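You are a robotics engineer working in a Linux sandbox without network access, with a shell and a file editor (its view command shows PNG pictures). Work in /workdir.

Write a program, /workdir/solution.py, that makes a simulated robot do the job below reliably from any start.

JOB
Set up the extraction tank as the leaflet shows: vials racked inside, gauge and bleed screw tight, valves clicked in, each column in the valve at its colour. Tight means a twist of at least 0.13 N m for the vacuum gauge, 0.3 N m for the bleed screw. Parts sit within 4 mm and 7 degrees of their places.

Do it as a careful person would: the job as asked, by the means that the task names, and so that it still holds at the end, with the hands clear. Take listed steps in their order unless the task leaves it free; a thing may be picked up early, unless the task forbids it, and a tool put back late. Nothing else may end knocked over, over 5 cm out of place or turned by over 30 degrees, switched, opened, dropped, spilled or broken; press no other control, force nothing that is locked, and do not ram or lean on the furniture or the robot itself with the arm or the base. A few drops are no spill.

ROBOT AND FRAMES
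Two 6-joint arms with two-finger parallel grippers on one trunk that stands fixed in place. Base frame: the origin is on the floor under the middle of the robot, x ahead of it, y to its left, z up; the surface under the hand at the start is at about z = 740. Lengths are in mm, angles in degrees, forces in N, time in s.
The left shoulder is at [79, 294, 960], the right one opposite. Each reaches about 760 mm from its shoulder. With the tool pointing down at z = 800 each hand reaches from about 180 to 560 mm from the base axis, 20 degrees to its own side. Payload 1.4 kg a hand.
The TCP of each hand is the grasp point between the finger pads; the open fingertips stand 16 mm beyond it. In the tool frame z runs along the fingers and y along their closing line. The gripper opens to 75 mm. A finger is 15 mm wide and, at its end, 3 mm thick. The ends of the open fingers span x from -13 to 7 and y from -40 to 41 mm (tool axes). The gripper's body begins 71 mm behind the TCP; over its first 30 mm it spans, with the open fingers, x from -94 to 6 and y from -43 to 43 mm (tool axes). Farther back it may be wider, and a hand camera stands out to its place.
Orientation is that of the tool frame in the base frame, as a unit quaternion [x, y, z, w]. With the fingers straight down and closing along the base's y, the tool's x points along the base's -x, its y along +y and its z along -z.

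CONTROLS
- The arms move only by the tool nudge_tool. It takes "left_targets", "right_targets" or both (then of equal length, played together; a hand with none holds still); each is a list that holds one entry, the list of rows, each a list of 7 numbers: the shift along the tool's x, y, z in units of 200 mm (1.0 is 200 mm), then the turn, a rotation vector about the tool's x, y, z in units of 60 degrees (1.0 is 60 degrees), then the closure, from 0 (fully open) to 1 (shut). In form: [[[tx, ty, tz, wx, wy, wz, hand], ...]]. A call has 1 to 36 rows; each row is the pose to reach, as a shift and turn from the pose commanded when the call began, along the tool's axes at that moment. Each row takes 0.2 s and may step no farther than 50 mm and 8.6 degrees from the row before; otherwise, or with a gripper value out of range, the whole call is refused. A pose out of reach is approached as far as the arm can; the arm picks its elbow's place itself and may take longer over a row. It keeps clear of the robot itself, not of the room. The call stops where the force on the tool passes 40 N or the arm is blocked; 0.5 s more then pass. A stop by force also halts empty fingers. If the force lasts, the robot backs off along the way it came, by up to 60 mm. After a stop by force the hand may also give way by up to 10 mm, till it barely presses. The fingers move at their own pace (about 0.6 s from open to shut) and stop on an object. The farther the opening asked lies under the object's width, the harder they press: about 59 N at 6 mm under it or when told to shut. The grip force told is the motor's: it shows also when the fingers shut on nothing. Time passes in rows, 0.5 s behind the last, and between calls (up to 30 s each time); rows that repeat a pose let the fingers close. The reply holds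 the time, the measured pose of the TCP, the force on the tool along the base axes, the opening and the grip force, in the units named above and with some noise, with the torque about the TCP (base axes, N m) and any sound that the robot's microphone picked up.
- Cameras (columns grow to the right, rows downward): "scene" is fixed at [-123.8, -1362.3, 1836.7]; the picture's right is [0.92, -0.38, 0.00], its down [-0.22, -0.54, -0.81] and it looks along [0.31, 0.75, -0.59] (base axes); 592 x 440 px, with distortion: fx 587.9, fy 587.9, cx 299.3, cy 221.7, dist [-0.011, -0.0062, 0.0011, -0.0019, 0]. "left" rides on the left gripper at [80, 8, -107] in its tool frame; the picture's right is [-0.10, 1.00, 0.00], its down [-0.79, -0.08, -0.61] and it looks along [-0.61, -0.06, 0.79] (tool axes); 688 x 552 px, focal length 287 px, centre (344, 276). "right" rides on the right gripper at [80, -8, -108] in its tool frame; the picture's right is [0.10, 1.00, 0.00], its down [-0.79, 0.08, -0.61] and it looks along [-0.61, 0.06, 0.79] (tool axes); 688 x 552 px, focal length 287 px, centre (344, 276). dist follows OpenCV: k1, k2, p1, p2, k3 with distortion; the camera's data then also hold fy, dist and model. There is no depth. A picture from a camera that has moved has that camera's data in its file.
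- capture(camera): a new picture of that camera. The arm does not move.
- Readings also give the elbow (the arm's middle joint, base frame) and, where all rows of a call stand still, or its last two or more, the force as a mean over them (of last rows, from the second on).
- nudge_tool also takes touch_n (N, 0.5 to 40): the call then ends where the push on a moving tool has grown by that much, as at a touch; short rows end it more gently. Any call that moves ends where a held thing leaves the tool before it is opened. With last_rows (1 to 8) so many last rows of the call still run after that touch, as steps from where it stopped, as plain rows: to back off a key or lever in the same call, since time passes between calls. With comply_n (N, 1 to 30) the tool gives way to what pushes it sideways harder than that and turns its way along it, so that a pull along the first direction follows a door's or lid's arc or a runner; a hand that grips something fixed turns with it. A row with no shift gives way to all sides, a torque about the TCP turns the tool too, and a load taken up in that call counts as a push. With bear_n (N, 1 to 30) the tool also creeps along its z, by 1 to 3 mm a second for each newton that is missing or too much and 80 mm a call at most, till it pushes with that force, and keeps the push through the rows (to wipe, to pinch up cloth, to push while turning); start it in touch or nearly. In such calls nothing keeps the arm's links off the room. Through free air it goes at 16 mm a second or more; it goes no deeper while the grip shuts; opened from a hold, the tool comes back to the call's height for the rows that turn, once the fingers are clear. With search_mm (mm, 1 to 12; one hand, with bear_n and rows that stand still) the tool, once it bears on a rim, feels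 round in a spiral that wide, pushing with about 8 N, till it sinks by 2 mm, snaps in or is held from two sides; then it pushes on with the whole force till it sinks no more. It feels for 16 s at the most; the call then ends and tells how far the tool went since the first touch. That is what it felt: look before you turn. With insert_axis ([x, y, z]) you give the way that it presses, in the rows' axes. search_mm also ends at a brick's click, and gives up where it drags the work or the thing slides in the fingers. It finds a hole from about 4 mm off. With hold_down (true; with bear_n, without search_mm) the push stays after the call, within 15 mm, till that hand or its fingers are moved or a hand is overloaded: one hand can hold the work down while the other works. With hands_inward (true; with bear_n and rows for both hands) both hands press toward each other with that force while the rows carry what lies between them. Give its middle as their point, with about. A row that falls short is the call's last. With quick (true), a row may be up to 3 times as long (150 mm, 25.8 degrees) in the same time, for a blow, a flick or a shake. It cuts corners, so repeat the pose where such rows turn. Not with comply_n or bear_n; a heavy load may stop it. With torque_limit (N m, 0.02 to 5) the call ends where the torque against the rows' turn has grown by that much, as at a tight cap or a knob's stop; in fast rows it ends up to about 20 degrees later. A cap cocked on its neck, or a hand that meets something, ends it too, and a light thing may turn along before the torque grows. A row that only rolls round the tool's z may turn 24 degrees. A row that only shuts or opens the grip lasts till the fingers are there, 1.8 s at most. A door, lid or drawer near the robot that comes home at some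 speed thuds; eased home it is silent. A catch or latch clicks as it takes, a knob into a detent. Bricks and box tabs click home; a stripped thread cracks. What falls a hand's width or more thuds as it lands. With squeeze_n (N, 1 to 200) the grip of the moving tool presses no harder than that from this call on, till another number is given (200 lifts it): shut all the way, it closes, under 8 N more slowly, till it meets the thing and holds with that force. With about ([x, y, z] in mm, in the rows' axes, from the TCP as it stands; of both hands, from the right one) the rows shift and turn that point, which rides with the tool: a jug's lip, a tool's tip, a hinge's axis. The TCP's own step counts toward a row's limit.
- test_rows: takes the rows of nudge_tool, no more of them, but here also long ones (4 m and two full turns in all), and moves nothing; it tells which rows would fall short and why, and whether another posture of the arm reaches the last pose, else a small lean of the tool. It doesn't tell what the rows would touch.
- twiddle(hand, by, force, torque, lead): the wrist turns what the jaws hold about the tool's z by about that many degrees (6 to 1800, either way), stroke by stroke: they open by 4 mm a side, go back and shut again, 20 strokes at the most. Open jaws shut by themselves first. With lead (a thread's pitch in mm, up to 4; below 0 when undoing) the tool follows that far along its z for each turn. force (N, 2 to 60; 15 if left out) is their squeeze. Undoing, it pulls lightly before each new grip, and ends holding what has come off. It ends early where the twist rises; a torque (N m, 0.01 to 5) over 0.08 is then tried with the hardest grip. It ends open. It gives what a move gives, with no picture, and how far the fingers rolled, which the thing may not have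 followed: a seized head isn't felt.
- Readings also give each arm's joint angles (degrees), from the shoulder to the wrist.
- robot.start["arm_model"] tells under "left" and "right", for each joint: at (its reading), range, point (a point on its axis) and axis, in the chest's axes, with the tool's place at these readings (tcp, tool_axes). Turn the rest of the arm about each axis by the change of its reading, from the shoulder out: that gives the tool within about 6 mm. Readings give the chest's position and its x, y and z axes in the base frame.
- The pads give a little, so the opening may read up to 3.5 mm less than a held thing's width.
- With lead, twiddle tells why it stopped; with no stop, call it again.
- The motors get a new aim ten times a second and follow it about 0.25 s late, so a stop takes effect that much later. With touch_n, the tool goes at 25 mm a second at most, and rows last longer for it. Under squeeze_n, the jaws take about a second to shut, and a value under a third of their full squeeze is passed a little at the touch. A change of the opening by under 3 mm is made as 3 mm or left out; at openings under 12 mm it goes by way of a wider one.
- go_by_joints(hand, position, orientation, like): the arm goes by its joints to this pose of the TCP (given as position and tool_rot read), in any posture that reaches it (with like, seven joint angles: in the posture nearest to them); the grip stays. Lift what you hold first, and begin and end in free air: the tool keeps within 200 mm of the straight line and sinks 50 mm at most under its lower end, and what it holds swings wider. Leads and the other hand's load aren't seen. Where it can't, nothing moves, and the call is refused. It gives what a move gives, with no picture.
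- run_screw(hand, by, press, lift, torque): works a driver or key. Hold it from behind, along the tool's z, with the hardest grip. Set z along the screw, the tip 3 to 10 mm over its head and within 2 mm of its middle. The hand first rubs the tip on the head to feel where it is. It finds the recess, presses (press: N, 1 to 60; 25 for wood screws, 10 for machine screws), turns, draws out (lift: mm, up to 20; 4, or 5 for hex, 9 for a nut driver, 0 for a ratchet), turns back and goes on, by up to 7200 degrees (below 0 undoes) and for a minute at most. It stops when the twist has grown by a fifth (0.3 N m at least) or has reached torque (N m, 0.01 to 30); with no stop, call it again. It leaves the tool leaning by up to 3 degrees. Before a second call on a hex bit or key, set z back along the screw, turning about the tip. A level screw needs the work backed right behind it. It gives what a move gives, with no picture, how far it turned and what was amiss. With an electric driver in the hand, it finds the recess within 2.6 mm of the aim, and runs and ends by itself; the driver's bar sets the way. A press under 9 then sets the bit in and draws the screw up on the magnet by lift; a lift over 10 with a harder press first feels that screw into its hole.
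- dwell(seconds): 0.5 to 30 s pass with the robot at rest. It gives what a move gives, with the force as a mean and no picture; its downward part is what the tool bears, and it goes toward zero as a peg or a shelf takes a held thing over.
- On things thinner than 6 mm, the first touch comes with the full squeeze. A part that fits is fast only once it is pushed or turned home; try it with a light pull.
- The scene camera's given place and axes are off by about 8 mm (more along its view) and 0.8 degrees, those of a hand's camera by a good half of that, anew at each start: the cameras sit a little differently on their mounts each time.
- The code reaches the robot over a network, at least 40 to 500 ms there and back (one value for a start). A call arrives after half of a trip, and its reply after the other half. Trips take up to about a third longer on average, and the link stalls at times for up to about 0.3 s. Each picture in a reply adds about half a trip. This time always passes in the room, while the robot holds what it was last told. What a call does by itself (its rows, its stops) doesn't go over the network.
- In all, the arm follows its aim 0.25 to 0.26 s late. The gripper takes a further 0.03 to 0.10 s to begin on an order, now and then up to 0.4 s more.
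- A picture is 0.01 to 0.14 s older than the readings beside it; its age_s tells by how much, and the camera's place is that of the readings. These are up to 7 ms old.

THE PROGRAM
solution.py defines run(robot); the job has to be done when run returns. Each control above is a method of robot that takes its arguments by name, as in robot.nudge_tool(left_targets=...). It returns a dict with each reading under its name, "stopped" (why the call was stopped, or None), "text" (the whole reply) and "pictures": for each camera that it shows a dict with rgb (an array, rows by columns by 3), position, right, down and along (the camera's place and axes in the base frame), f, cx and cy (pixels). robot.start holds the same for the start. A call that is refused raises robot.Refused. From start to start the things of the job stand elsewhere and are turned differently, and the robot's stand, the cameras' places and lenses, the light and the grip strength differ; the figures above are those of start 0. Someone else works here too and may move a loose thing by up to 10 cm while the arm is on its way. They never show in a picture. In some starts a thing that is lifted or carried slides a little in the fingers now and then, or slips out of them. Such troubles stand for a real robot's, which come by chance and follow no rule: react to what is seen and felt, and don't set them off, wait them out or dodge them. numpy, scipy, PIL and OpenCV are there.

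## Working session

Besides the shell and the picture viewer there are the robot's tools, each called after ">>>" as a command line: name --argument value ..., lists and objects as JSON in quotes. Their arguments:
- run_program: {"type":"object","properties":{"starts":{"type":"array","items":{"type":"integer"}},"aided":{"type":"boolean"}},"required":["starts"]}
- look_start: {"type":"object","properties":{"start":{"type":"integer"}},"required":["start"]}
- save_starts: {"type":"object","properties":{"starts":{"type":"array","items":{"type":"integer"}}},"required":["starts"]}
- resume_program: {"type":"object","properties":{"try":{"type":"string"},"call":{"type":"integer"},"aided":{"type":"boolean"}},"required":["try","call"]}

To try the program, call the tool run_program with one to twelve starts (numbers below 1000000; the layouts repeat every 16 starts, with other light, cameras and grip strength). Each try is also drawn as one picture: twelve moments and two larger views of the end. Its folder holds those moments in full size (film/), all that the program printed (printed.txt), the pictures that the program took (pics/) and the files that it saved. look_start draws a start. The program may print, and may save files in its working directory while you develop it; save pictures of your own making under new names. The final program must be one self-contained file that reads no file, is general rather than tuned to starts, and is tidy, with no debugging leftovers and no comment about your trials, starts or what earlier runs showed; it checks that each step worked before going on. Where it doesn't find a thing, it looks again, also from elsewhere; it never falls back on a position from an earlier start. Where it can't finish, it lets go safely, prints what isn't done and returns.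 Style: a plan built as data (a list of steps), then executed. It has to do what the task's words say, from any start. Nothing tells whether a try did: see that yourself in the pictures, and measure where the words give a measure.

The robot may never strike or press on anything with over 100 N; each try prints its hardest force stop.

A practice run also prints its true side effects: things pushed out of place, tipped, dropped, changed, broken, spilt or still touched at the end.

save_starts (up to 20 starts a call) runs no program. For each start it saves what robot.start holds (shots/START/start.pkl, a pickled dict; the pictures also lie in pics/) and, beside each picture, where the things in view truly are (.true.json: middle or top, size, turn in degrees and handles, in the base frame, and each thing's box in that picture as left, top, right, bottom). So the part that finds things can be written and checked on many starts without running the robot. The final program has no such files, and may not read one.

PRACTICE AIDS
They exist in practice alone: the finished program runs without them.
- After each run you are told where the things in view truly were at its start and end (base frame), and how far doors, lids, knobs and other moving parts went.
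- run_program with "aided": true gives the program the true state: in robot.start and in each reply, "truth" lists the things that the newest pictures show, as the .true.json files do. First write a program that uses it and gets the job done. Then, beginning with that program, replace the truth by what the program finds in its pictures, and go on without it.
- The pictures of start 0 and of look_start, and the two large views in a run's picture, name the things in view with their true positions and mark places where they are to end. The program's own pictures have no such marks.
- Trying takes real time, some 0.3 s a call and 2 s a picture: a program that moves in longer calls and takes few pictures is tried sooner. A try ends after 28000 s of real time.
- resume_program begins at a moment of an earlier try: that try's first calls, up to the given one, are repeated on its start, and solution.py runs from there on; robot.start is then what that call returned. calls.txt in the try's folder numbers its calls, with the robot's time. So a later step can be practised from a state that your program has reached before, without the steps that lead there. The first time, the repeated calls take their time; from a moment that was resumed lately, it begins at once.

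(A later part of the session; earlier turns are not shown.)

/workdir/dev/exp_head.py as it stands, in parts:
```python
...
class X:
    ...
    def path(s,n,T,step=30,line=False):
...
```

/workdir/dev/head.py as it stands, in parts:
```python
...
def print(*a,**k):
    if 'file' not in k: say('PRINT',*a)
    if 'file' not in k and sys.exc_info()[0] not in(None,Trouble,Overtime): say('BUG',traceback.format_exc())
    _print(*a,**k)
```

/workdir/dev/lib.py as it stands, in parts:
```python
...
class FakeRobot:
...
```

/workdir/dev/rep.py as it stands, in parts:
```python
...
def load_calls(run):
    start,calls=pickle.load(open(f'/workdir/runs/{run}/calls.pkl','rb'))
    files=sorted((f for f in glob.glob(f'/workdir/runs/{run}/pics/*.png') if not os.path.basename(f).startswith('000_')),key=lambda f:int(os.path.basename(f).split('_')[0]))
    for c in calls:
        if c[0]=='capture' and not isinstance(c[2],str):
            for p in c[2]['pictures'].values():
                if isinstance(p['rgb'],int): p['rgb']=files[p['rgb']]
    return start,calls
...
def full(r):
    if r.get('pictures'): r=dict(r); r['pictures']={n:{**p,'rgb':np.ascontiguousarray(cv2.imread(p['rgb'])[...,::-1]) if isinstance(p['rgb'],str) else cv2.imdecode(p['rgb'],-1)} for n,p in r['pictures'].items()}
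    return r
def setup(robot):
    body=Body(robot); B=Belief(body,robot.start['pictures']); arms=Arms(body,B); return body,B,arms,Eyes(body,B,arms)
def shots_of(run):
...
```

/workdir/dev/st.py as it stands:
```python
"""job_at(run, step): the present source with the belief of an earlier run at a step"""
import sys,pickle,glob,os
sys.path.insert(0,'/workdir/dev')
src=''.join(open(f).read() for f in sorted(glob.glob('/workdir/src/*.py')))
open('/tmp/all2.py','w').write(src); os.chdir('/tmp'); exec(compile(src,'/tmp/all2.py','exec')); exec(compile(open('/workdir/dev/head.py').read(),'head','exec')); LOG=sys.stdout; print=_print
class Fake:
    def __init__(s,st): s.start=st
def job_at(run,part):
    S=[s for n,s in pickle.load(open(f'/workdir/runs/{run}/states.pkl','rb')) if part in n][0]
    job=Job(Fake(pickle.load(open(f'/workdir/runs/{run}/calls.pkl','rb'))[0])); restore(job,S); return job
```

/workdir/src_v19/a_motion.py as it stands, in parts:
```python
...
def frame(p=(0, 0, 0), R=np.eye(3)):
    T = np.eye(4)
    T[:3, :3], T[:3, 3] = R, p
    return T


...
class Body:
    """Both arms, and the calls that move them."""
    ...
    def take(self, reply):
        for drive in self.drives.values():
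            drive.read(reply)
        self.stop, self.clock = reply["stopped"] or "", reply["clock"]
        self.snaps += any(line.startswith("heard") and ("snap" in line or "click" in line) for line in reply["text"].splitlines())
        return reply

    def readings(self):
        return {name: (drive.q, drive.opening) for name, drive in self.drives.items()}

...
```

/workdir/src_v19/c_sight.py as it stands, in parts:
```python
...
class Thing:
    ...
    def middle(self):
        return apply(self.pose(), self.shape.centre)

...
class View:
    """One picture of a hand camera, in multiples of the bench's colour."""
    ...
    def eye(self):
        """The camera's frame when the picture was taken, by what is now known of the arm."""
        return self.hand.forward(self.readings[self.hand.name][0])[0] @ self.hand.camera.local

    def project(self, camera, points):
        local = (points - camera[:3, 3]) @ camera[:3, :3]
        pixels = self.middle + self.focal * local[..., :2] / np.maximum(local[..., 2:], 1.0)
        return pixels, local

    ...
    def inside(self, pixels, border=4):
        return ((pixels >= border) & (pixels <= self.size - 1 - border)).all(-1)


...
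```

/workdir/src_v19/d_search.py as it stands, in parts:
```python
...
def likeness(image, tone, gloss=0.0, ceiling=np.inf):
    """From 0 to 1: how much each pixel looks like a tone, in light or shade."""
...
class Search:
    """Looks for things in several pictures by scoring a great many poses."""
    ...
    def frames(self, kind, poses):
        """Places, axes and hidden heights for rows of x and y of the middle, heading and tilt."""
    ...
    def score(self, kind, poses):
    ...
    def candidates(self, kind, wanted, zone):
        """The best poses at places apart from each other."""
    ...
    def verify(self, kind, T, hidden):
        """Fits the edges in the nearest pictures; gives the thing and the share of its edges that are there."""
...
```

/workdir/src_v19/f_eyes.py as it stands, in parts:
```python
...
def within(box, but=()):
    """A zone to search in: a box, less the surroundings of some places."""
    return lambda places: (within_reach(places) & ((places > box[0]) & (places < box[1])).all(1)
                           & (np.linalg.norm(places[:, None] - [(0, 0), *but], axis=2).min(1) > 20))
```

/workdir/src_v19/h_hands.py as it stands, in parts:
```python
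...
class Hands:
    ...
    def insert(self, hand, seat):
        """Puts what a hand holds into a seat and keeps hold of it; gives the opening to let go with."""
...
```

View /workdir/v/a.png

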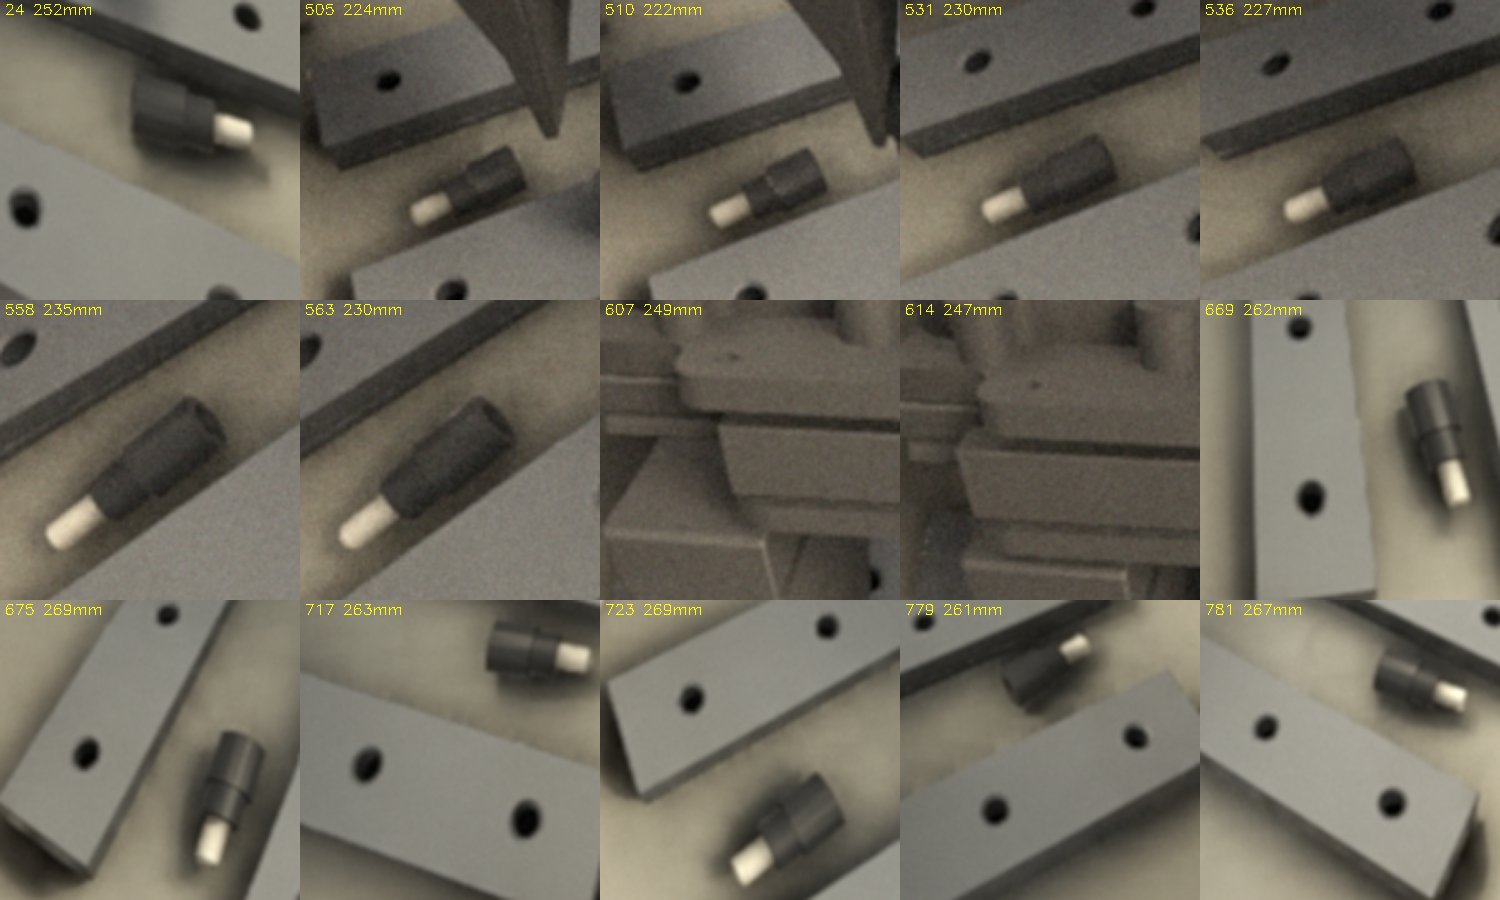

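```bash
cd /workdir; python dev/show.py 019_start61 505,558 1.05; head -30 runs/019_start61/log.txt | cut -c1-150; cat src/d_search.py
```

```text
   0     0 STEP finding the parts
  28    55   not shown gauge [ 283.4 -488.6  756.5] [0.66, 0.59]
  35   104   found gauge [ 282.8 -488.8  756.8]
  62   176   not shown valve [ 115.  -451.2  747.2] [0.65]
  70   232   not shown valve [ 114.5 -451.   747.3] [0.02, 0.0]
  70   232   not shown valve [ 114.6 -451.   747.3] []
  70   232   PHANTOM valve [ 114.6 -451.   747.3]
  70   232   bench at 152, parts from 179
  70   232 lost ['valve']
  70   232 STEP drawing the tank within reach
  70   232  plan lid [ 323.  -158.8  758.9] axis [0. 0. 1.] right a0 w30 [-2.  0. 25.] cost 0.5   0.0s
  72   251   look r val0.49
  74   255   straddle (323 -157 772 y89 p-0) err [ 0.   0.1 -0. ] open 44
  75   257   grasp 30.0/30.2 54N
  77   258   look r lid0.96 shift [-0.6 -0.  -0.1] 0.3deg
  78   261   carry (307 -151 792 y-270 p0) open 30.0 [-0.3  2.  22. ] lean 0.3
  80   264    lower [-0.5 -1.2  5. ] -> [-0.8 -1.7  1.2] F [0.1 0.8 2.4]
  84   268   look r 
  84   268  put lid [-1.4 -2.6  0.5] lean 0.2
  87   283   look l 
  89   287   look r tra0.46
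 102   310   look l str0.58
 103   310   look r tra0.59
 103   310  drawn [ 483.7 -156.6  741.5] -> [ 409.7 -156.6  741.3] goal [ 406.2 -156.6  740. ] yaw 90.7
 103   310 STEP the rack in the tank
 103   310  plan rack [ 221.5 -184.   774. ] axis [0. 0. 1.] right a-12 w28 [ 0.  0. 48.] cost 8.1   0.4s
 106   324   look r 
 110   330   straddle (221 -186 793 y-264 p12) err [-0.2 -1.3 -1. ] open 42
 111   332   grasp 27.7/28.0 54N
 113   333   look r rac0.64 val0.50 shift [-0.9  0.2 -0.1] 0.2deg

# ---------------------------------------------------------------- finding things

def marks(tone, weight, x=(0,), y=(0,), z=(0,), beside=(0,)):
    """Points of a thing that show a tone (or, with a weight below zero, don't); beside is across the line of sight."""
    points = np.array([[a, b, c, d] for a in x for b in y for c in z for d in beside], float)
    return tone, weight, points


def both(*values):
    return [sign * value for value in values for sign in (-1, 1)]


def block_marks(tone, x, y, z):
    return [marks(tone, 1, both(x - 6, 0.62 * x, x / 5), both(y - 6), [z]),
            marks(tone, -0.6, both(x - 15, x / 3), both(y + 12), [z / 2]), marks(tone, -0.4, both(x + 12), both(6), [z / 2])]


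MARKS = {
    "lid": [marks(colour, 0.2, [x - 5, x + 5], both(28), [12]) for x, colour in zip(SLOTS, COLOURS)],
    "rack": block_marks("teal", 121, 30, 3) + [marks("teal", 0.5, both(85, 51, 17), both(8), [52])],
    "tank": [marks("black", 0.6, both(135, 90, 30), both(45), [7]), marks("black", 0.4, both(126, 80, 30), both(35), [92]),
             marks("floor", 0.4, both(110, 60, 20), both(15), [13]), marks("black", -0.6, both(110, 60, 20), both(15), [13])],
    "strip": block_marks("slate", 118, 16, 14) + [marks("black", 0.3, STORES, z=[14])],
    "tray": block_marks("slate", 118, 19, 24) + [marks("brown", 0.3, STORES, z=[30])],
    "vial": [marks("brown", 1, z=[30, 45, 58], beside=both(3)), marks("brown", -0.7, z=[30, 45, 58], beside=both(12)),
             marks("brown", -0.2, z=[82])],
    "gauge": [marks("white", 1, both(8), both(8), [33]), marks("brass", 0.5, z=[3], beside=both(4)),
              marks("black", 0.4, z=[20], beside=both(19)), marks("white", -0.7, z=[33], beside=both(23)),
              marks("black", -0.2, z=[20], beside=both(27))],
    "screw": [marks("brass", 1, z=[18, 26], beside=both(7)), marks("brass", -0.7, z=[18, 26], beside=both(18)),
              marks("brass", -0.4, z=[-18, 50])],
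    "valve": [marks("black", 1, z=[15, 22, 28], beside=both(2.5)), marks("black", -0.8, z=[15, 22, 28], beside=both(11)),
              marks("black", -0.25, z=[42]), marks("black", -0.25, z=[3]), marks("white", 0.15, z=[4])],
    **{colour: [marks(colour, 1, z=[29, 38, 47], beside=both(3)), marks(colour, -0.6, z=[29, 47], beside=both(12)),
                marks(colour, -0.4, z=[12, 66]), marks("white", 0.3, z=[16, 62, 68])] for colour in COLOURS},
}
TILTS = {"vial": [0, 0, 90], "valve": [90, 90, 0, 180], "gauge": [0, 0, 0, 54, 90, 180], "screw": [0, 0, 0, 74, 90, 180],
         **{colour: [0, 0, 90, 90, 55, 180] for colour in COLOURS}}
TELLTALES = {"lid": 5, "gauge": 2}                # how many of a thing's first marks a search may start from
HOLDERS = {"strip": (5, 14), "tray": (5, 24)}     # the heights of a hole's floor and of its mouth
HOLDER_OF = {"vial": "tray", "valve": "strip", **dict.fromkeys(COLOURS, "strip")}
SLOPPY = {"black": 0.14, "white": 0.05, "floor": 0.02}
# The height that a thing is most nearly mirrored about, and the gain of support and the amount of edges that show it reversed.
ENDS = {"valve": (21, 0.17, 30), "screw": (13, 0.1, 40), **dict.fromkeys(COLOURS, (38.75, 0.035, 85))}


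def is_reversible(kind, T):
    """Whether a thing with a frame might just as well be the other way round."""
    return kind == "screw" or kind in ENDS and abs(T[2, 2]) < 0.6


def end_for_end(kind):
    return frame([0, 0, 2 * ENDS[kind][0]], np.diag([1.0, -1.0, -1.0]))


def likeness(image, tone, gloss=0.0, ceiling=np.inf):
    """From 0 to 1: how much each pixel looks like a tone, in light or shade."""
    own = np.log(np.minimum(np.array(TONES[tone]) + gloss, ceiling) + 0.06).astype(np.float32)
    logs = np.log(image + np.float32(0.06)) - own
    light = logs.mean(-1)
    hue = ((logs - light[..., None]) ** 2).sum(-1) / (0.012 + 0.4 * norm(own - own.mean()) + SLOPPY.get(tone, 0)) ** 2
    darker, lighter = {"black": (1.5, 0.22), "white": (0.17, 1.0), "slate": (0.5, 0.25), "floor": (0.2, 0.3)}.get(tone, (0.7, 0.4))
    return np.exp(-0.5 * (hue + (light / np.where(light < 0, darker, lighter)) ** 2))


class Relief:
    """How high over the bench something can rest at each place: on top of some things, or else at a given level."""

    def __init__(self, things, level=0.0):
        self.heights = np.full((100, 200), level)
        for thing in things:
            cloud = apply(thing.pose(), thing.shape.cloud)
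            np.maximum.at(self.heights, self.cells(cloud[:, :2]), cloud[:, 2] - BENCH)
        raised = self.heights[self.heights > 3]
        self.levels = raised if len(raised) else [level]

    def cells(self, places):
        return tuple(np.clip(places / 10 + [0, 100], 0, [99, 199]).astype(int).T)

    def __call__(self, places):
        return self.heights[self.cells(places)]


def enlarged(coarse):
    return cv2.resize(coarse, None, fx=COARSE, fy=COARSE, interpolation=cv2.INTER_NEAREST)


class Search:
    """Looks for things in several pictures by scoring a great many poses."""

    def __init__(self, belief, views, relief=None):
        self.belief, self.views, self.relief = belief, views, relief
        self.eyes = [view.eye() for view in views]
        self.random = np.random.default_rng(0)
        self.maps = {}
        self.covers = [belief.rendering(view) for view in views]

    def map(self, k, tone):
        """Likeness to a tone; not a number where a known thing accounts for that tone."""
        if (k, tone) not in self.maps:
            depth, colour, _ = self.covers[k]
            known = cv2.dilate((np.isfinite(depth) & (likeness(colour, tone) > 0.3)).astype(np.uint8), np.ones((2, 2)))
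            view, glosses = self.views[k], (0, 0.22) if tone in COLOURS else (0,)
            like = np.max([likeness(view.image, tone, gloss, view.ceiling) for gloss in glosses], 0).astype(np.float16)
            like[enlarged(known) > 0] = np.nan
            self.maps[k, tone] = like
        return self.maps[k, tone]

    def holes(self, kind):
        """Where a thing of a kind could stand in a holder."""
        holders = [thing for thing in self.belief.known() if thing.kind == HOLDER_OF.get(kind)]
        return [apply(holder.pose(), [x, 0, 0])[:2] for holder in holders for x in STORES]

    def frames(self, kind, poses):
        """Places, axes and hidden heights for rows of x and y of the middle, heading and tilt."""
        shape, levels = SHAPES[kind], np.zeros((len(poses), 2))
        if self.relief is not None:
            ahead = shape.half[0] * np.c_[np.cos(np.radians(poses[:, 2])), np.sin(np.radians(poses[:, 2]))] * (shape.radius > 60)
            levels[:, 0] = np.max([self.relief(poses[:, :2] + share * ahead) for share in (-0.8, -0.4, 0, 0.4, 0.8)], 0)
        for hole in self.holes(kind):
            levels[(np.linalg.norm(poses[:, :2] - hole, axis=1) < 5) & (poses[:, 3] == 0)] = HOLDERS[HOLDER_OF[kind]]
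        R = Rotation.from_euler("ZY", poses[:, 2:], degrees=True).as_matrix()
        lowest = (R[:, 2] @ shape.extremes.T).min(1)
        return np.c_[poses[:, :2] - (R @ shape.centre)[:, :2], BENCH + levels[:, 0] - lowest], R, levels[:, 1]

    def score(self, kind, poses):
        places, R, _ = self.frames(kind, poses)
        total, count = np.zeros(len(poses)), np.zeros(len(poses))
        local = np.vstack([points for _, _, points in MARKS[kind]])
        centres = (places[:, None] + local[:, :3] @ R.transpose(0, 2, 1)).astype(np.float32)
        for k, (view, eye) in enumerate(zip(self.views, self.eyes)):
            beside = unit(np.cross(R[:, :, 2], places - eye[:3, 3])).astype(np.float32)
            pixels, ahead = view.project(eye.astype(np.float32), centres + local[:, 3:].astype(np.float32) * beside[:, None])
            u, v = np.clip(pixels + 0.5, 0, view.size - 1).astype(int).transpose(2, 0, 1)
            shown = view.inside(pixels) & (ahead[..., 2] > 40) & (self.covers[k][0][v // COARSE, u // COARSE] > ahead[..., 2] - 6)
            first, worth, seen = 0, 0, 0
            for tone, weight, points in MARKS[kind]:
                part = slice(first, first + len(points))
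                first = part.stop
                like = self.map(k, tone)[v[:, part], u[:, part]].astype(np.float32)
                valid = shown[:, part] & ~np.isnan(like)
                worth = worth + weight * np.where(valid, like - 0.25 * (weight > 0), 0).mean(1)
                seen = seen + (weight > 0) * weight * valid.mean(1)
            total += np.maximum(worth, -0.1)
            count += seen
        return total / (count + 0.8)

    def seeds(self, kind, count, zone):
        """Random poses that each bring one of the thing's marks onto a pixel of its tone."""
        poses = []
        for k, (view, eye) in enumerate(zip(self.views, self.eyes)):
            tone, _, points = MARKS[kind][k % TELLTALES.get(kind, 1)]
            v, u = np.nonzero((self.map(k, tone) > 0.45) & (enlarged(self.covers[k][0]) > 130))
            if len(u):
                pick = self.random.integers(len(u), size=4 * count // len(self.views))
                rays = view.rays(eye, np.c_[u[pick], v[pick]])
                tries = np.c_[np.zeros((len(pick), 2)), self.random.uniform(-180, 180, len(pick)),
                              self.random.choice(TILTS.get(kind, [0]), len(pick))]
                tries[::2, 2] = 90 * np.round(tries[::2, 2] / 90) + wrap(tries[::2, 2], 90) / 4
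                places, R, _ = self.frames(kind, tries)
                mark = places + np.einsum("nij,nj->ni", R, points[self.random.integers(len(points), size=len(pick)), :3])
                if self.relief is not None:
                    mark[:, 2] += self.random.choice(self.relief.levels, len(pick)) - self.relief(tries[:, :2])
                reach = (mark[:, 2] - eye[2, 3]) / np.minimum(rays[:, 2], -1e-3)
                tries[:, :2] = eye[:2, 3] + reach[:, None] * rays[:, :2] - mark[:, :2]
                poses.append(tries[zone(tries[:, :2]) & (reach < 650)])
        poses = np.vstack(poses + [np.zeros((0, 4))])
        crowd = np.unique(poses[:, :2] // 12, axis=0, return_inverse=True, return_counts=True)
        return poses[np.argsort(self.random.random(len(poses)) * crowd[2][crowd[1].ravel()] ** 0.7)[:count]]

    def varied(self, kind, poses, mm):
        """Poses near the given ones; when the scatter is wide, some small things get another way to rest."""
        shape, count = SHAPES[kind], len(poses)
        poses, noise = poses.copy(), self.random.normal(size=(count, 5)) * mm
        if mm > 3 and shape.radius < 60:
            poses[::2, 2:] = np.c_[self.random.uniform(-180, 180, count), self.random.choice(TILTS.get(kind, [0]), count)][::2]
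        along = np.radians(poses[:, 2])
        poses[:, :2] += noise[:, :2] + 2 * (shape.radius > 60) * noise[:, 4:] * np.c_[np.cos(along), np.sin(along)]
        poses[:, 2] += noise[:, 2] * 60 / shape.radius
        poses[:, 3] += noise[:, 3] * 30 / shape.radius * (poses[:, 3] % 180 > 0)
        return poses

    def hunches(self, kind, best):
        """Poses worth a try even if they score poorly: a holder one hole along from its best ones, a small thing in a hole."""
        if kind in HOLDERS:
            return [pose + np.r_[shift * spin(pose[2])[:2, 0], 0, 0] for pose in best[:4] for shift in both(STORES[3])]
        return [np.r_[hole, 0, 0] for hole in self.holes(kind)]

    def candidates(self, kind, wanted, zone):
        """The best poses at places apart from each other."""
        shape = SHAPES[kind]
        poses = self.seeds(kind, 3000 + 250 * wanted, zone)
        if not len(poses):
            return []
        scores = self.score(kind, poses)
        for mm in (6, 5, 4, 3, 2, 1.4, 1):
            order = np.argsort(-scores)
            poses, scores = poses[order], scores[order]
            free, groups = np.ones(len(poses), bool), []
            while free.any() and len(groups) < (3 if mm > 4 else 1) * wanted:
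                offsets = poses[:, :2] - poses[free.argmax(), :2]
                if shape.radius > 60:
                    offsets = offsets @ spin(poses[free.argmax(), 2])[:2, :2] * [0.12, 0.6]
                near = free & (np.linalg.norm(offsets, axis=1) < 13 + 0.2 * shape.radius * (shape.radius < 60))
                near &= (poses[:, 3] == 0) == (poses[free.argmax(), 3] == 0)
                groups.append(np.resize(np.flatnonzero(near)[:6], 60 if mm > 4 else 150))
                free &= ~near
            tries = self.varied(kind, poses[np.concatenate(groups)], mm)
            poses, scores = np.vstack([poses, tries]), np.r_[scores, self.score(kind, tries)]
        poses = poses[[group[0] for group in groups]]
        poses = np.vstack([poses, [pose for pose in self.hunches(kind, poses) if zone(pose[None, :2])[0]] or poses[:0]])
        return [(score, frame(place, R), hidden)
                for k, (score, place, R, hidden) in enumerate(zip(self.score(kind, poses), *self.frames(kind, poses)))
                if score > (0.03 if k < len(groups) else -0.05)]

    def verify(self, kind, T, hidden):
        """Fits the edges in the nearest pictures; gives the thing and the share of its edges that are there."""
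        thing = Thing(kind, None)
        thing.local, thing.sunk_to = T, BENCH + hidden + 1
        lengthwise = np.r_[T[:3, 0] * 8 * (kind in HOLDERS), 0, 0, 0]
        doubt, fits = resting_doubt(thing, 3) + np.outer(lengthwise, lengthwise), []
        middle = apply(T, thing.shape.centre)
        for k in np.argsort([norm(eye[:3, 3] - middle) for eye in self.eyes]):
            view = self.views[k]
            self.belief.advance(view.readings)
            fit = Fit(view, thing, thing.local, doubt + self.belief.slack(view.hand, middle), self.belief.scene())
            if fit.amount > 5:
                fits.append(fit)
                if fit.support > 0.5:
                    gain = doubt @ np.linalg.inv(doubt + self.belief.slack(view.hand, middle) + 1e-9 * np.eye(6))
                    thing.local = twisted(thing.local, gain @ fit.moved, apply(thing.local, thing.shape.centre))
                    doubt = doubt - gain @ (doubt - np.linalg.inv(np.linalg.inv(fit.doubt) + fit.weight) @ gain.T)
                    doubt = (doubt + doubt.T) / 2
            if len(fits) == 4:
                break
        return thing, sum(fit.amount * fit.support for fit in fits) / (sum(fit.amount for fit in fits) + 6)

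    def starts(self, kind, T, thorough):
        """Frames to fit a candidate from: either way round if that is in doubt, and a lying valve at any heading."""
        starts = [T, T @ end_for_end(kind)] if is_reversible(kind, T) else [T]
        if thorough and kind == "valve" and len(starts) > 1:
            poses = np.array([[*apply(T, SHAPES[kind].centre)[:2], heading(T[:3, 2]) + angle, 90] for angle in range(0, 360, 30)])
            starts += [frame(place, R) for place, R, _ in zip(*self.frames(kind, poses))]
        return starts

    def find(self, wanted, zone, thorough):
        """For counts of kinds, the best things that don't overlap; a thorough search tries more of them and asks for less."""
        rated = []
        for kind, count in wanted.items():
            for rank, (score, T, hidden) in enumerate(self.candidates(kind, 2 * count + (22 if thorough else 2), zone)):
                thing, support = max((self.verify(kind, start, hidden) for start in self.starts(kind, T, thorough and rank < 8)),
                                     key=lambda pair: pair[1])
                cloud = apply(thing.local, thing.shape.cloud)
                cloud = cloud[cloud[:, 2] > thing.sunk_to]
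                room = np.min([np.full(len(cloud), -0.5)] + [other.shape.distance(apply(inverse(other.pose()), cloud))
                                                             for other in self.belief.known()], 0)
                support += 0.08 * (hidden > 0) - 0.05 * (0.25 < abs(thing.local[2, 2]) < 0.98) + 0.5 * (score - 0.15) * thing.big
                support -= 0.03 * max(-room.min() - 2, 0) + 2 * max(np.mean(room < -0.5) - 0.1, 0)
                if support > (0.46 - 0.08 * thing.big if thorough else 0.62 - 0.12 * thing.big):
                    rated.append((support + (1.0 if thorough else 0.5) * score, thing))
        found = []
        for _, thing in sorted(rated, key=lambda pair: -pair[0]):
            apart = all(other.shape.distance(apply(inverse(other.pose()), thing.middle()[None]))[0] > 1
                        for other in found + self.belief.known() if other.kind not in ("tank", "rack"))
            if apart and sum(other.kind == thing.kind for other in found) < wanted[thing.kind]:
                found.append(thing)
        return found


def resting_doubt(thing, mm, share=1.0):
    """How unsure the pose is of a thing that lies, is perched or stands in a holder or on the bench; share scales all but its place."""
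    lowest = apply(thing.pose(), thing.shape.extremes)[:, 2].min()
    if lowest > max(BENCH + 4, thing.sunk_to):
        return spread([mm, mm, 4 * share], [6 * share, 6 * share, 60 * mm / thing.shape.radius])
    if abs(thing.pose()[2, 2]) < 0.98:
        return spread([mm, mm, 1.5 * share], [5 * share, 5 * share, 60 * mm / thing.shape.radius])
    if thing.sunk_to > BENCH + 5:
        return spread([mm, mm, 0.5 * share], [1.5 * share, 1.5 * share, 1])
    return spread([mm, mm, 0.3 * share], [0.15 * share, 0.15 * share, 40 * mm / thing.shape.radius])
```

View /workdir/v/a.png

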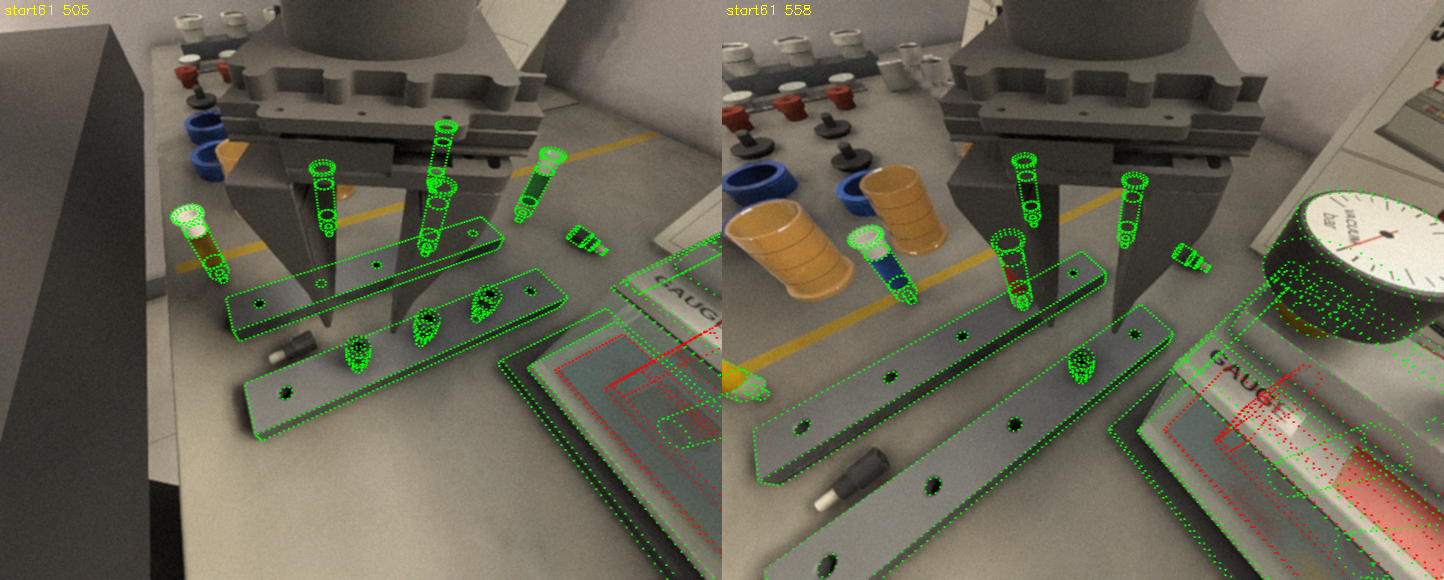

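```bash
cd /workdir; sed -n 1,22p src/b_shapes.py; sed -n '/^class View/,$p' src/c_sight.py; sed -n '/def scene/,/^class View/p' src/c_sight.py
```

```text
# ---------------------------------------------------------------- shapes

# Colours of upward faces, as multiples of the bench's colour.
TONES = {
    "black": (0.39, 0.4, 0.42), "hole": (0.18, 0.18, 0.18), "white": (1.45, 1.45, 1.47), "grey": (1.22, 1.25, 1.28),
    "floor": (1.06, 1.14, 1.13), "slate": (0.72, 0.78, 0.88), "teal": (0.53, 0.8, 0.95), "brown": (0.64, 0.42, 0.33),
    "pit": (0.33, 0.5, 0.6), "brass": (1.2, 0.93, 0.3), "red": (1.21, 0.47, 0.45), "yellow": (1.41, 1.18, 0.39), "green": (0.44, 0.96, 0.57),
    "blue": (0.43, 0.7, 1.33), "purple": (0.81, 0.53, 1.1), "glass": None,
}
COLOURS = ["red", "yellow", "green", "blue", "purple"]
PITCH = 34.0                                      # between ports, and between the rack's holes
SLOTS = [PITCH * (k - 2) for k in range(5)]
STORES = [48.0 * (k - 2) for k in range(5)]       # holes of the strips that the small parts come in
STUD = 111.6
FACES = [(0, 1, 2), (4, 5, 6), (0, 1, 4), (2, 3, 6), (0, 2, 4), (1, 3, 5)]
SEAMS = [(a, a | bit) for a in range(8) for bit in (1, 2, 4) if not a & bit]


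def brick(x, y, z, tone):
    """A box; a single number stands for a half width."""
    x, y = [(-v, v) if np.isscalar(v) else v for v in (x, y)]
class View:
    """One picture of a hand camera, in multiples of the bench's colour."""

    def __init__(self, belief, hand, picture, readings):
        self.hand, self.readings = hand, readings
        self.focal, self.middle = picture["f"], np.array([picture["cx"], picture["cy"]]) - 0.5
        rgb = cv2.GaussianBlur(np.asarray(picture["rgb"], np.float32), (0, 0), 0.7)
        self.size = np.array(rgb.shape[1::-1])
        belief.advance(readings)
        pixels = np.dstack(np.meshgrid(*(np.arange(6, n, 12) for n in self.size))).reshape(-1, 2)
        eye, rays = self.eye()[:3, 3], self.rays(self.eye(), pixels)
        reach = (BENCH - eye[2]) / np.minimum(rays[:, 2], -1e-3)
        bare = (reach < 450) & within_reach(eye + reach[:, None] * rays) & np.isinf(cast(belief.scene(), eye, rays)[0])
        if bare.sum() > 200 or hand.grey is None:
            hand.grey = commonest(rgb[pixels[bare, 1], pixels[bare, 0]], hand.grey)
        self.image, self.ceiling = rgb / hand.grey.astype(np.float32), 255 / hand.grey

    def eye(self):
        """The camera's frame when the picture was taken, by what is now known of the arm."""
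        return self.hand.forward(self.readings[self.hand.name][0])[0] @ self.hand.camera.local

    def project(self, camera, points):
        local = (points - camera[:3, 3]) @ camera[:3, :3]
        pixels = self.middle + self.focal * local[..., :2] / np.maximum(local[..., 2:], 1.0)
        return pixels, local

    def rays(self, camera, pixels):
        return unit(np.c_[(pixels - self.middle) / self.focal, np.ones(len(pixels))]) @ camera[:3, :3].T

    def inside(self, pixels, border=4):
        return ((pixels >= border) & (pixels <= self.size - 1 - border)).all(-1)


def sample(image, pixels):
    return cv2.remap(image, pixels.astype(np.float32), None, cv2.INTER_LINEAR, borderMode=cv2.BORDER_REPLICATE)


def commonest(colours, guess=None):
    grey = np.percentile(colours, 60, axis=0) if guess is None else guess
    for width in (0.35, 0.25, 0.15, 0.1):
        near = np.abs(colours / grey - 1).max(1) < width
        grey = np.median(colours[near], axis=0) if near.any() else grey
    return grey


def within_reach(places):
    return (places[:, 0] > 130) & (places[:, 0] < 780) & (np.abs(places[:, 1]) < 720)


def cast(scene, eye, rays):
    """Distance, colour and place in the scene (a list of shapes with frames) of what each ray hits."""
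    reach, colour, owner = np.full(len(rays), np.inf), np.ones((len(rays), 3)), np.full(len(rays), -1)
    for k, (shape, T) in enumerate(scene):
        to = apply(T, shape.centre) - eye
        near = np.flatnonzero(to @ to - np.maximum(rays @ to, 0) ** 2 < shape.radius ** 2)
        if len(near):
            t, tone, normal = shape.cast(apply(inverse(T), eye), rays[near] @ T[:3, :3])
            first = t < reach[near]
            near = near[first]
            reach[near], owner[near] = t[first], k
            colour[near] = tone[first] * (0.67 + 0.33 * normal[first] @ T[2, :3])[:, None]
    return reach, colour, owner


class Fit:
    """Fits the edges of a thing to a picture, starting from a pose with a given doubt."""

    def __init__(self, view, thing, T, doubt, others):
        self.view, self.thing, self.others = view, thing, others
        self.camera = view.hand.camera
        self.eye = self.camera.pose()
        self.T, self.moved = T, np.zeros(6)
        self.support = self.amount = 0.0
        self.doubt = doubt + spread(0.3, 0.1)
        if self.outline() and (not self.search() or self.outline()):
            self.refine()
        self.relative = inverse(self.eye) @ self.T

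    def outline(self):
        """Chooses the edge points that show, each with the step of colour expected across it."""
        view, shape, eye = self.view, self.thing.shape, self.eye[:3, 3]
        scale = norm(apply(self.T, shape.centre) - eye) / view.focal
        points, directions = shape.edges(apply(inverse(self.T), eye), scale * (5 if self.thing.big else 2.2))
        points, directions = apply(self.T, points), directions @ self.T[:3, :3].T
        pixels, local = view.project(self.eye, points)
        along = view.project(self.eye, points + directions)[0] - pixels
        keep = view.inside(pixels) & (local[:, 2] > 30) & (np.linalg.norm(along, axis=1) * scale > 0.25)
        points, pixels, across = points[keep], pixels[keep], unit(along[keep])[:, ::-1] * [1, -1]
        if len(points) < 8:
            return False
        offsets = np.array([0, -1.4, 1.4])[:, None, None]
        scene = [(shape, self.T)] + self.others
        reach, colour, owner = (a.reshape(3, len(points), -1) for a in
                                cast(scene, eye, view.rays(self.eye, (pixels + offsets * across).reshape(-1, 2))))
        depth = np.linalg.norm(points - eye, axis=1)
        wide = cast(self.others, eye, view.rays(self.eye, (pixels + 2.5 * offsets[1:] * across).reshape(-1, 2)))[0]
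        self.expect(colour[1], colour[2])
        keep = (reach[0, :, 0] > depth - 0.8) & (wide.reshape(2, -1).min(0) > depth - 6) & (self.size > 1.5)
        keep &= (owner[1:, :, 0] == 0).any(0) & ((points[:, 2] > self.thing.sunk_to) | self.thing.big)
        self.points, self.across = apply(inverse(self.T), points[keep]), across[keep]
        self.expect(colour[1, keep], colour[2, keep])
        return keep.sum() >= 8

    def expect(self, before, after):
        """Sets the steps of colour in a measure that makes little of light and shade on either side."""
        before, after = np.minimum(before, self.view.ceiling), np.minimum(after, self.view.ceiling)
        sides = np.stack([before, after], 2)
        self.whiten = np.linalg.inv(np.linalg.cholesky(0.065 ** 2 * np.eye(3) + 0.1 ** 2 * sides @ sides.transpose(0, 2, 1)))
        step = np.einsum("nij,nj->ni", self.whiten, after - before)
        self.contrast, self.size = unit(step), np.linalg.norm(step, axis=1)
        self.worth, self.brighter = np.minimum(self.size / 4, 1), np.sign((after - before).sum(1))

    def profiles(self, offsets):
        """How sharply the colour steps as expected, at offsets across each edge; and the edges' leverage."""
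        points = apply(self.T, self.points)
        pixels, local = self.view.project(self.eye, points)
        lever = np.c_[self.across, -(self.across * local[:, :2]).sum(1) / local[:, 2]] * self.view.focal / local[:, 2:]
        lever = lever @ self.eye[:3, :3].T
        lever = np.c_[lever, np.cross(points - apply(self.T, self.thing.shape.centre), lever)]
        if offsets is None:
            return lever
        places = pixels[:, None] + offsets[:, None] * self.across[:, None]
        half = 0.8 * self.across[:, None]
        steps = (sample(self.view.image, places + half) - sample(self.view.image, places - half)) @ self.whiten.transpose(0, 2, 1)
        along = np.einsum("ntc,nc->nt", steps, self.contrast)
        stray = np.sqrt(np.maximum((steps ** 2).sum(2) - along ** 2, 0))
        return np.maximum(along - 0.4 * stray, 0) * self.view.inside(places, 1), lever

    def shift(self, twist):
        self.T = twisted(self.T, twist, apply(self.T, self.thing.shape.centre))
        self.moved += twist

    def search(self):
        """Tries many poses within the doubt; says whether the best lies well off the first."""
        root = np.linalg.cholesky(self.doubt + 1e-12 * np.eye(6))
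        width = np.percentile(np.linalg.norm(self.profiles(None) @ root, axis=1), 90)
        if width < 0.7:
            return False
        span = min(3 * width + 2, 60)
        step = 0.5 if span < 12 else 1.0
        offsets = np.arange(-span, span, step)
        strength, lever = self.profiles(offsets)
        strength = (strength / (strength + 0.12 * self.size[:, None])).astype(np.float32)
        strength *= self.worth[:, None] * 60 / self.worth.sum()
        some = slice(None, None, len(lever) // 300 + 1)
        strength, lever = strength[some] * some.step, lever[some] @ root
        random = np.random.default_rng(0)
        best, scatter = np.zeros((1, 6)), 1.2
        while True:
            blur = max(0.25 * scatter * width, 0.5)
            smooth = cv2.GaussianBlur(strength, (2 * int(3 * blur / step) + 1, 1), blur / step) * max(1.0, blur / 1.2)
            tries = np.vstack([best, best[random.integers(len(best), size=700)] + scatter * random.normal(size=(700, 6))])
            at = np.clip((tries @ lever.T + span) / step + 0.5, 0, len(offsets) - 1).astype(int)
            score = smooth[np.arange(len(lever)), at].sum(1) - 0.25 * (tries ** 2).sum(1)
            best = tries[np.argsort(-score)[:12]]
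            if scatter * width < 0.8:
                break
            scatter *= 0.6
        self.shift(root @ best[0])
        return np.abs(lever @ best[0]).max() > 2

    def refine(self):
        offsets = np.arange(-3, 3.01, 0.5)
        prior = np.linalg.inv(self.doubt)
        for window in (1.6, 1.2, 1.0, 0.8):
            strength, lever = self.profiles(offsets)
            rows = np.arange(len(strength))
            peak = np.clip((strength * np.exp(-0.5 * (offsets / (1.5 * window)) ** 2)).argmax(1), 2, len(offsets) - 3)
            for _ in range(2):
                peak = np.clip(peak + np.sign(strength[rows, peak + 1] - strength[rows, peak - 1]).astype(int)
                               * (np.maximum(strength[rows, peak + 1], strength[rows, peak - 1]) > strength[rows, peak]),
                               1, len(offsets) - 2)
            before, top, after = (strength[rows, peak + k] for k in (-1, 0, 1))
            error = offsets[peak] + 0.25 * (after - before) / np.maximum(2 * top - before - after, 1e-6)
            sure = np.clip((top - 0.12) / (0.14 * self.size), 0, 1) * (top >= np.maximum(before, after))
            error = np.clip(error, -3, 3)
            weights = sure * self.worth / (1 + (error / window) ** 2) ** 2 / 0.6 ** 2
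            # Blur lets bright parts swell into dark ones; that shared shift is left out of the fit.
            swell = self.brighter * weights / np.sqrt(weights.sum() + 1 / 0.25 ** 2)
            self.weight = lever.T @ (weights[:, None] * lever) - np.outer(swell @ lever, swell @ lever)
            self.pull = lever.T @ (weights * error) - (swell @ lever) * (swell @ error)
            step = np.linalg.solve(self.weight + prior, self.pull - prior @ self.moved)
            self.shift(step)
            self.pull -= self.weight @ step
        self.errors, self.sure = error - lever @ step, sure
        worth = self.worth ** 2
        self.amount = worth.sum()
        self.support = float((worth * sure * (np.abs(self.errors) < 1.2)).sum() / worth.sum())

    def information(self):
        """The fit as a quadratic in the thing's twist, no sharper than the shapes are true."""
        R = np.kron(np.eye(2), self.camera.pose()[:3, :3] @ self.eye[:3, :3].T)
        soften = np.linalg.inv(np.eye(6) + self.weight @ spread(0.2, 10 / self.thing.shape.radius))
        return R @ soften @ self.weight @ R.T, R @ soften @ self.pull


class FingerFit(Fit):
    """Fits the outline of a hand's own open fingers, which tells how its camera is mounted."""

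    def outline(self):
        hand, points, across = self.thing, [], []
        for sign in (-1, 1):
            outer = np.c_[FINGER[:, 1], sign * (hand.opening / 2 + FINGER[:, 3]), FINGER[:, 0]]
            inner = np.c_[FINGER[:, 2], np.full(len(FINGER), sign * hand.opening / 2), FINGER[:, 0]]
            for line, outward in ((outer[1:-1], sign), (inner[1:-2], -sign)):
                for a, b in zip(line, line[1:]):
                    points.append(spaced(a, b, 1.5))
                    ends = self.view.project(self.eye, apply(self.T, [a, b, a + [0, outward, 0]]))[0]
                    normal = unit(ends[1] - ends[0])[::-1] * [1, -1]
                    across.append(np.tile(normal * np.sign(normal @ (ends[2] - ends[0])), (len(points[-1]), 1)))
        self.points, self.across = np.vstack(points), np.vstack(across)
        self.expect(np.full((len(self.points), 3), 0.4), np.ones((len(self.points), 3)))
        return True
    def scene(self, *without):
        things = self.known() + list(self.hands.values())
        return [(thing.shape, thing.pose()) for thing in things if thing not in without] + [(TRUNK, np.eye(4))]

    def rendering(self, view):
        """Coarse pictures of the depth, the colour and the number of the known things in a view."""
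        self.advance(view.readings)
        eye = view.hand.camera.pose()
        grid = np.dstack(np.meshgrid(*(np.arange(0, n, COARSE) + (COARSE - 1) / 2 for n in view.size)))
        rays = view.rays(eye, grid.reshape(-1, 2))
        reach, colour, owner = cast(self.scene(), eye[:3, 3], rays)
        depth = (reach * (rays @ eye[:3, 2])).astype(np.float32).reshape(grid.shape[:2])
        near = cv2.erode(depth, np.ones((5, 5)))
        return np.where(near < 135, near, depth), colour.reshape(*depth.shape, 3).astype(np.float32), owner.reshape(depth.shape)

    def misfit(self, fit):
        """The twist from where a fit saw its thing to where it is believed to be."""
        now, seen = fit.thing.pose(), fit.camera.pose() @ fit.relative
        centre = fit.thing.shape.centre
        return np.r_[apply(now, centre) - apply(seen, centre), turn_of(now[:3, :3] @ seen[:3, :3].T)]

    def surprise(self, fit):
        """Squared Mahalanobis distance between a fit and the belief."""
        weight, pull = fit.information()
        pull = pull - weight @ self.misfit(fit)
        return float(pull @ np.linalg.pinv(weight + weight @ self.doubt(fit.thing, fit.camera) @ weight, 1e-13) @ pull)

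    def update(self, fit):
        total = np.zeros(UNKNOWNS)
        for _ in range(4):
            weight, pull = fit.information()
            H = self.link(fit.thing, fit.camera)
            gain = self.cov @ H.T @ np.linalg.inv(np.eye(6) + weight @ H @ self.cov @ H.T)
            step = gain @ (pull - weight @ (self.misfit(fit) - H @ total)) - total
            total += step
            for block in [*self.hands.values(), *self.things]:
                if block.parent is not None or block.shape is not None and step[block.slot].any():
                    block.correct(step[block.slot])
            if norm((H @ step) * [1, 1, 1, 200, 200, 200]) < 1:
                break
        self.cov -= gain @ weight @ H @ self.cov
        self.cov = (self.cov + self.cov.T) / 2


# ---------------------------------------------------------------- pictures

class View:
```

```bash
cd /workdir; export OPENBLAS_NUM_THREADS=1; cat dev/again.py; cat > /tmp/v61.py <<'E'
import sys; sys.path.insert(0,'/workdir/dev')
from rep import *
run='019_start61'; start,S=shots_of(run); calls=load_calls(run)[1]; ks=[k for k,c in enumerate(calls) if c[0]=='capture']
body,B,arms,eyes=setup(FakeRobot(start))
import head_restore
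E
cat > dev/vw.py <<'E'
"""views_at(run, step, a, b): the job at a step, and Views of the captures with call numbers a..b"""
import sys; sys.path.insert(0,'/workdir/dev')
import rep
from st import *
def views_at(run,step,a,b):
    job=job_at(run,step); start,calls=rep.load_calls(run); body=Body(Fake(start)); V=[]
    for k,c in enumerate(calls[:b]):
        n,kw,r=c[:3]
        if isinstance(r,str) or n=='test_rows': continue
        if n!='capture': body.take(r)
        elif k+1>=a: V.append(View(job.belief,job.belief.hands[kw['camera']],rep.full(r)['pictures'][kw['camera']],body.readings())); V[-1].call=k+1
    return job,V
E
cat > /tmp/v61.py <<'E'
import sys; sys.path.insert(0,'/workdir/dev')
from vw import *
np.set_printoptions(precision=2,suppress=True,linewidth=190)
job,V=views_at('019_start61','valve 5',657,676); B=job.belief
print([(v.call,v.hand.name) for v in V], [h.grey for h in B.hands.values()])
S=Search(B,V); 
P=np.array([[232,50,a,90] for a in range(0,360,15)],float); print(S.score('valve',P))
zone=within(B.area+[[-130,-130],[60,130]])
C=S.candidates('valve',24,zone)
for sc,T,h in C[:14]: t,s=S.verify('valve',T,h); print('%.2f'%sc,t.middle(),T[:3,2],'%.2f'%s)
for p,R,_ in zip(*S.frames('valve',P[::2])): t,s=S.verify('valve',frame(p,R),0); print(t.middle(),t.local[:3,2],'%.2f'%s)
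for v in V:
    px,l=v.project(v.eye(),np.array([[240,50,750.]]))
    if v.inside(px)[0] and l[0,2]>30: u,w=px[0].round().astype(int); print(v.call,v.image[w,u],likeness(v.image[w,u],'black'),np.percentile(v.image.mean(-1),[1,5,20]))
E
python /tmp/v61.py
```

```text
"""again.py run step-name-part [src]: replays a step of a run offline with the run's own source, printing each move"""
import sys,pickle,os,glob
run,part=sys.argv[1:3]; sys.path.insert(0,'/workdir/dev'); import rep
os.chdir('/tmp'); exec(compile(open(f'/workdir/runs/{run}/solution.py').read(),'sol','exec'))
run=sys.argv[1]; LOG=sys.stdout
S=[s for n,s in pickle.load(open(f'/workdir/runs/{run}/states.pkl','rb')) if part in n][0]
R=rep.Replay(run); R.k=S['call']; robot=Recorder(R); robot.calls=[None]*R.k; job=Job(robot); restore(job,S); LIMIT=STEP_LIMIT=1e9
def f(s,r,b,h,path,*a,**k):
    T=h.forward(path[-1])[0]; d=h.drive
    return ['      move',h.name[0],T[:3,3],'miss',h.pose()[:3,3]-T[:3,3],'dq',np.degrees(h.q-path[-1]),'aim-q',np.degrees(d.aim-h.q),'band',np.degrees(d.lag[:,1])]
trace(Arms,'follow',f)
if len(sys.argv)>3: exec(open(sys.argv[3]).read())
step=[s for s in PLAN if part in s[0]][0]
try: step[1](job,*step[2:])
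except (rep.End,Trouble) as e: print('END',e)
[(658, 'right'), (660, 'right'), (662, 'right'), (664, 'right'), (666, 'right'), (669, 'left'), (671, 'left'), (673, 'left'), (675, 'left')] [array([128.  , 122.36, 105.76], dtype=float32), array([141.46, 135.43, 118.06], dtype=float32)]
[-0.04 -0.05 -0.09 -0.09 -0.07 -0.08 -0.05 -0.06 -0.09 -0.05 -0.07 -0.1  -0.09 -0.07 -0.05 -0.05 -0.03 -0.01  0.01  0.02 -0.05 -0.06 -0.04 -0.02]
0.52 [ 301.58 -358.66  756.01] [0. 0. 1.] 0.43
0.52 [ 353.74 -361.25  756.05] [0. 0. 1.] 0.37
0.49 [ 399.26 -360.8   756.05] [ 0. -0.  1.] 0.39
0.44 [ 449.26 -359.62  756.05] [0. 0. 1.] 0.38
0.40 [224.91 319.34 748.34] [ 0.94  0.32 -0.07] 0.15
0.38 [ 255.09 -364.35  756.01] [ 0. -0.  1.] 0.41
0.36 [190.87  97.8  746.88] [ 0.58 -0.78  0.24] 0.22
0.31 [ 375.96 -297.9   746.74] [-0.9  -0.38  0.21] 0.39
0.29 [ 599.11 -363.62  749.61] [ 0.92 -0.35 -0.16] 0.38
0.28 [318.54 324.39 750.37] [-0.89  0.41 -0.21] 0.16
0.28 [ 435.62 -293.59  747.19] [ 0.92 -0.31  0.24] 0.65
0.27 [195.8   82.05 747.2 ] [-0.37  0.93  0.  ] 0.30
0.27 [ 604.23 -226.18  746.7 ] [-0.73 -0.66  0.19] 0.34
0.27 [187.68 316.97 756.05] [-0.  0. -1.] 0.10
[231.86  50.52 746.99] [0.99 0.12 0.02] 0.53
[232.   50.  747.2] [0.87 0.5  0.  ] 0.32
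[232.   50.  747.2] [0.5  0.87 0.  ] 0.21
[233.71  51.9  748.32] [0.13 0.99 0.03] 0.36
[232.   50.  747.2] [-0.5   0.87  0.  ] 0.22
[232.   50.  747.2] [-0.87  0.5   0.  ] 0.20
[242.31  52.96 748.47] [-0.98  0.15  0.11] 0.22
[232.   50.  747.2] [-0.87 -0.5   0.  ] 0.13
[232.   50.  747.2] [-0.5  -0.87  0.  ] 0.14
[232.   50.  747.2] [-0. -1.  0.] 0.35
[232.   50.  747.2] [ 0.5  -0.87  0.  ] 0.16
[232.   50.  747.2] [ 0.87 -0.5   0.  ] 0.23
662 [0.77 0.78 0.84] 0.020780180882721908 [0.2  0.3  0.48]
669 [0.87 0.86 0.9 ] 0.005828409720719721 [0.3  0.39 0.61]
673 [0.62 0.62 0.65] 0.19777669763193284 [0.29 0.41 0.6 ]
675 [0.84 0.85 0.89] 0.007882609955216668 [0.26 0.38 0.52]
```

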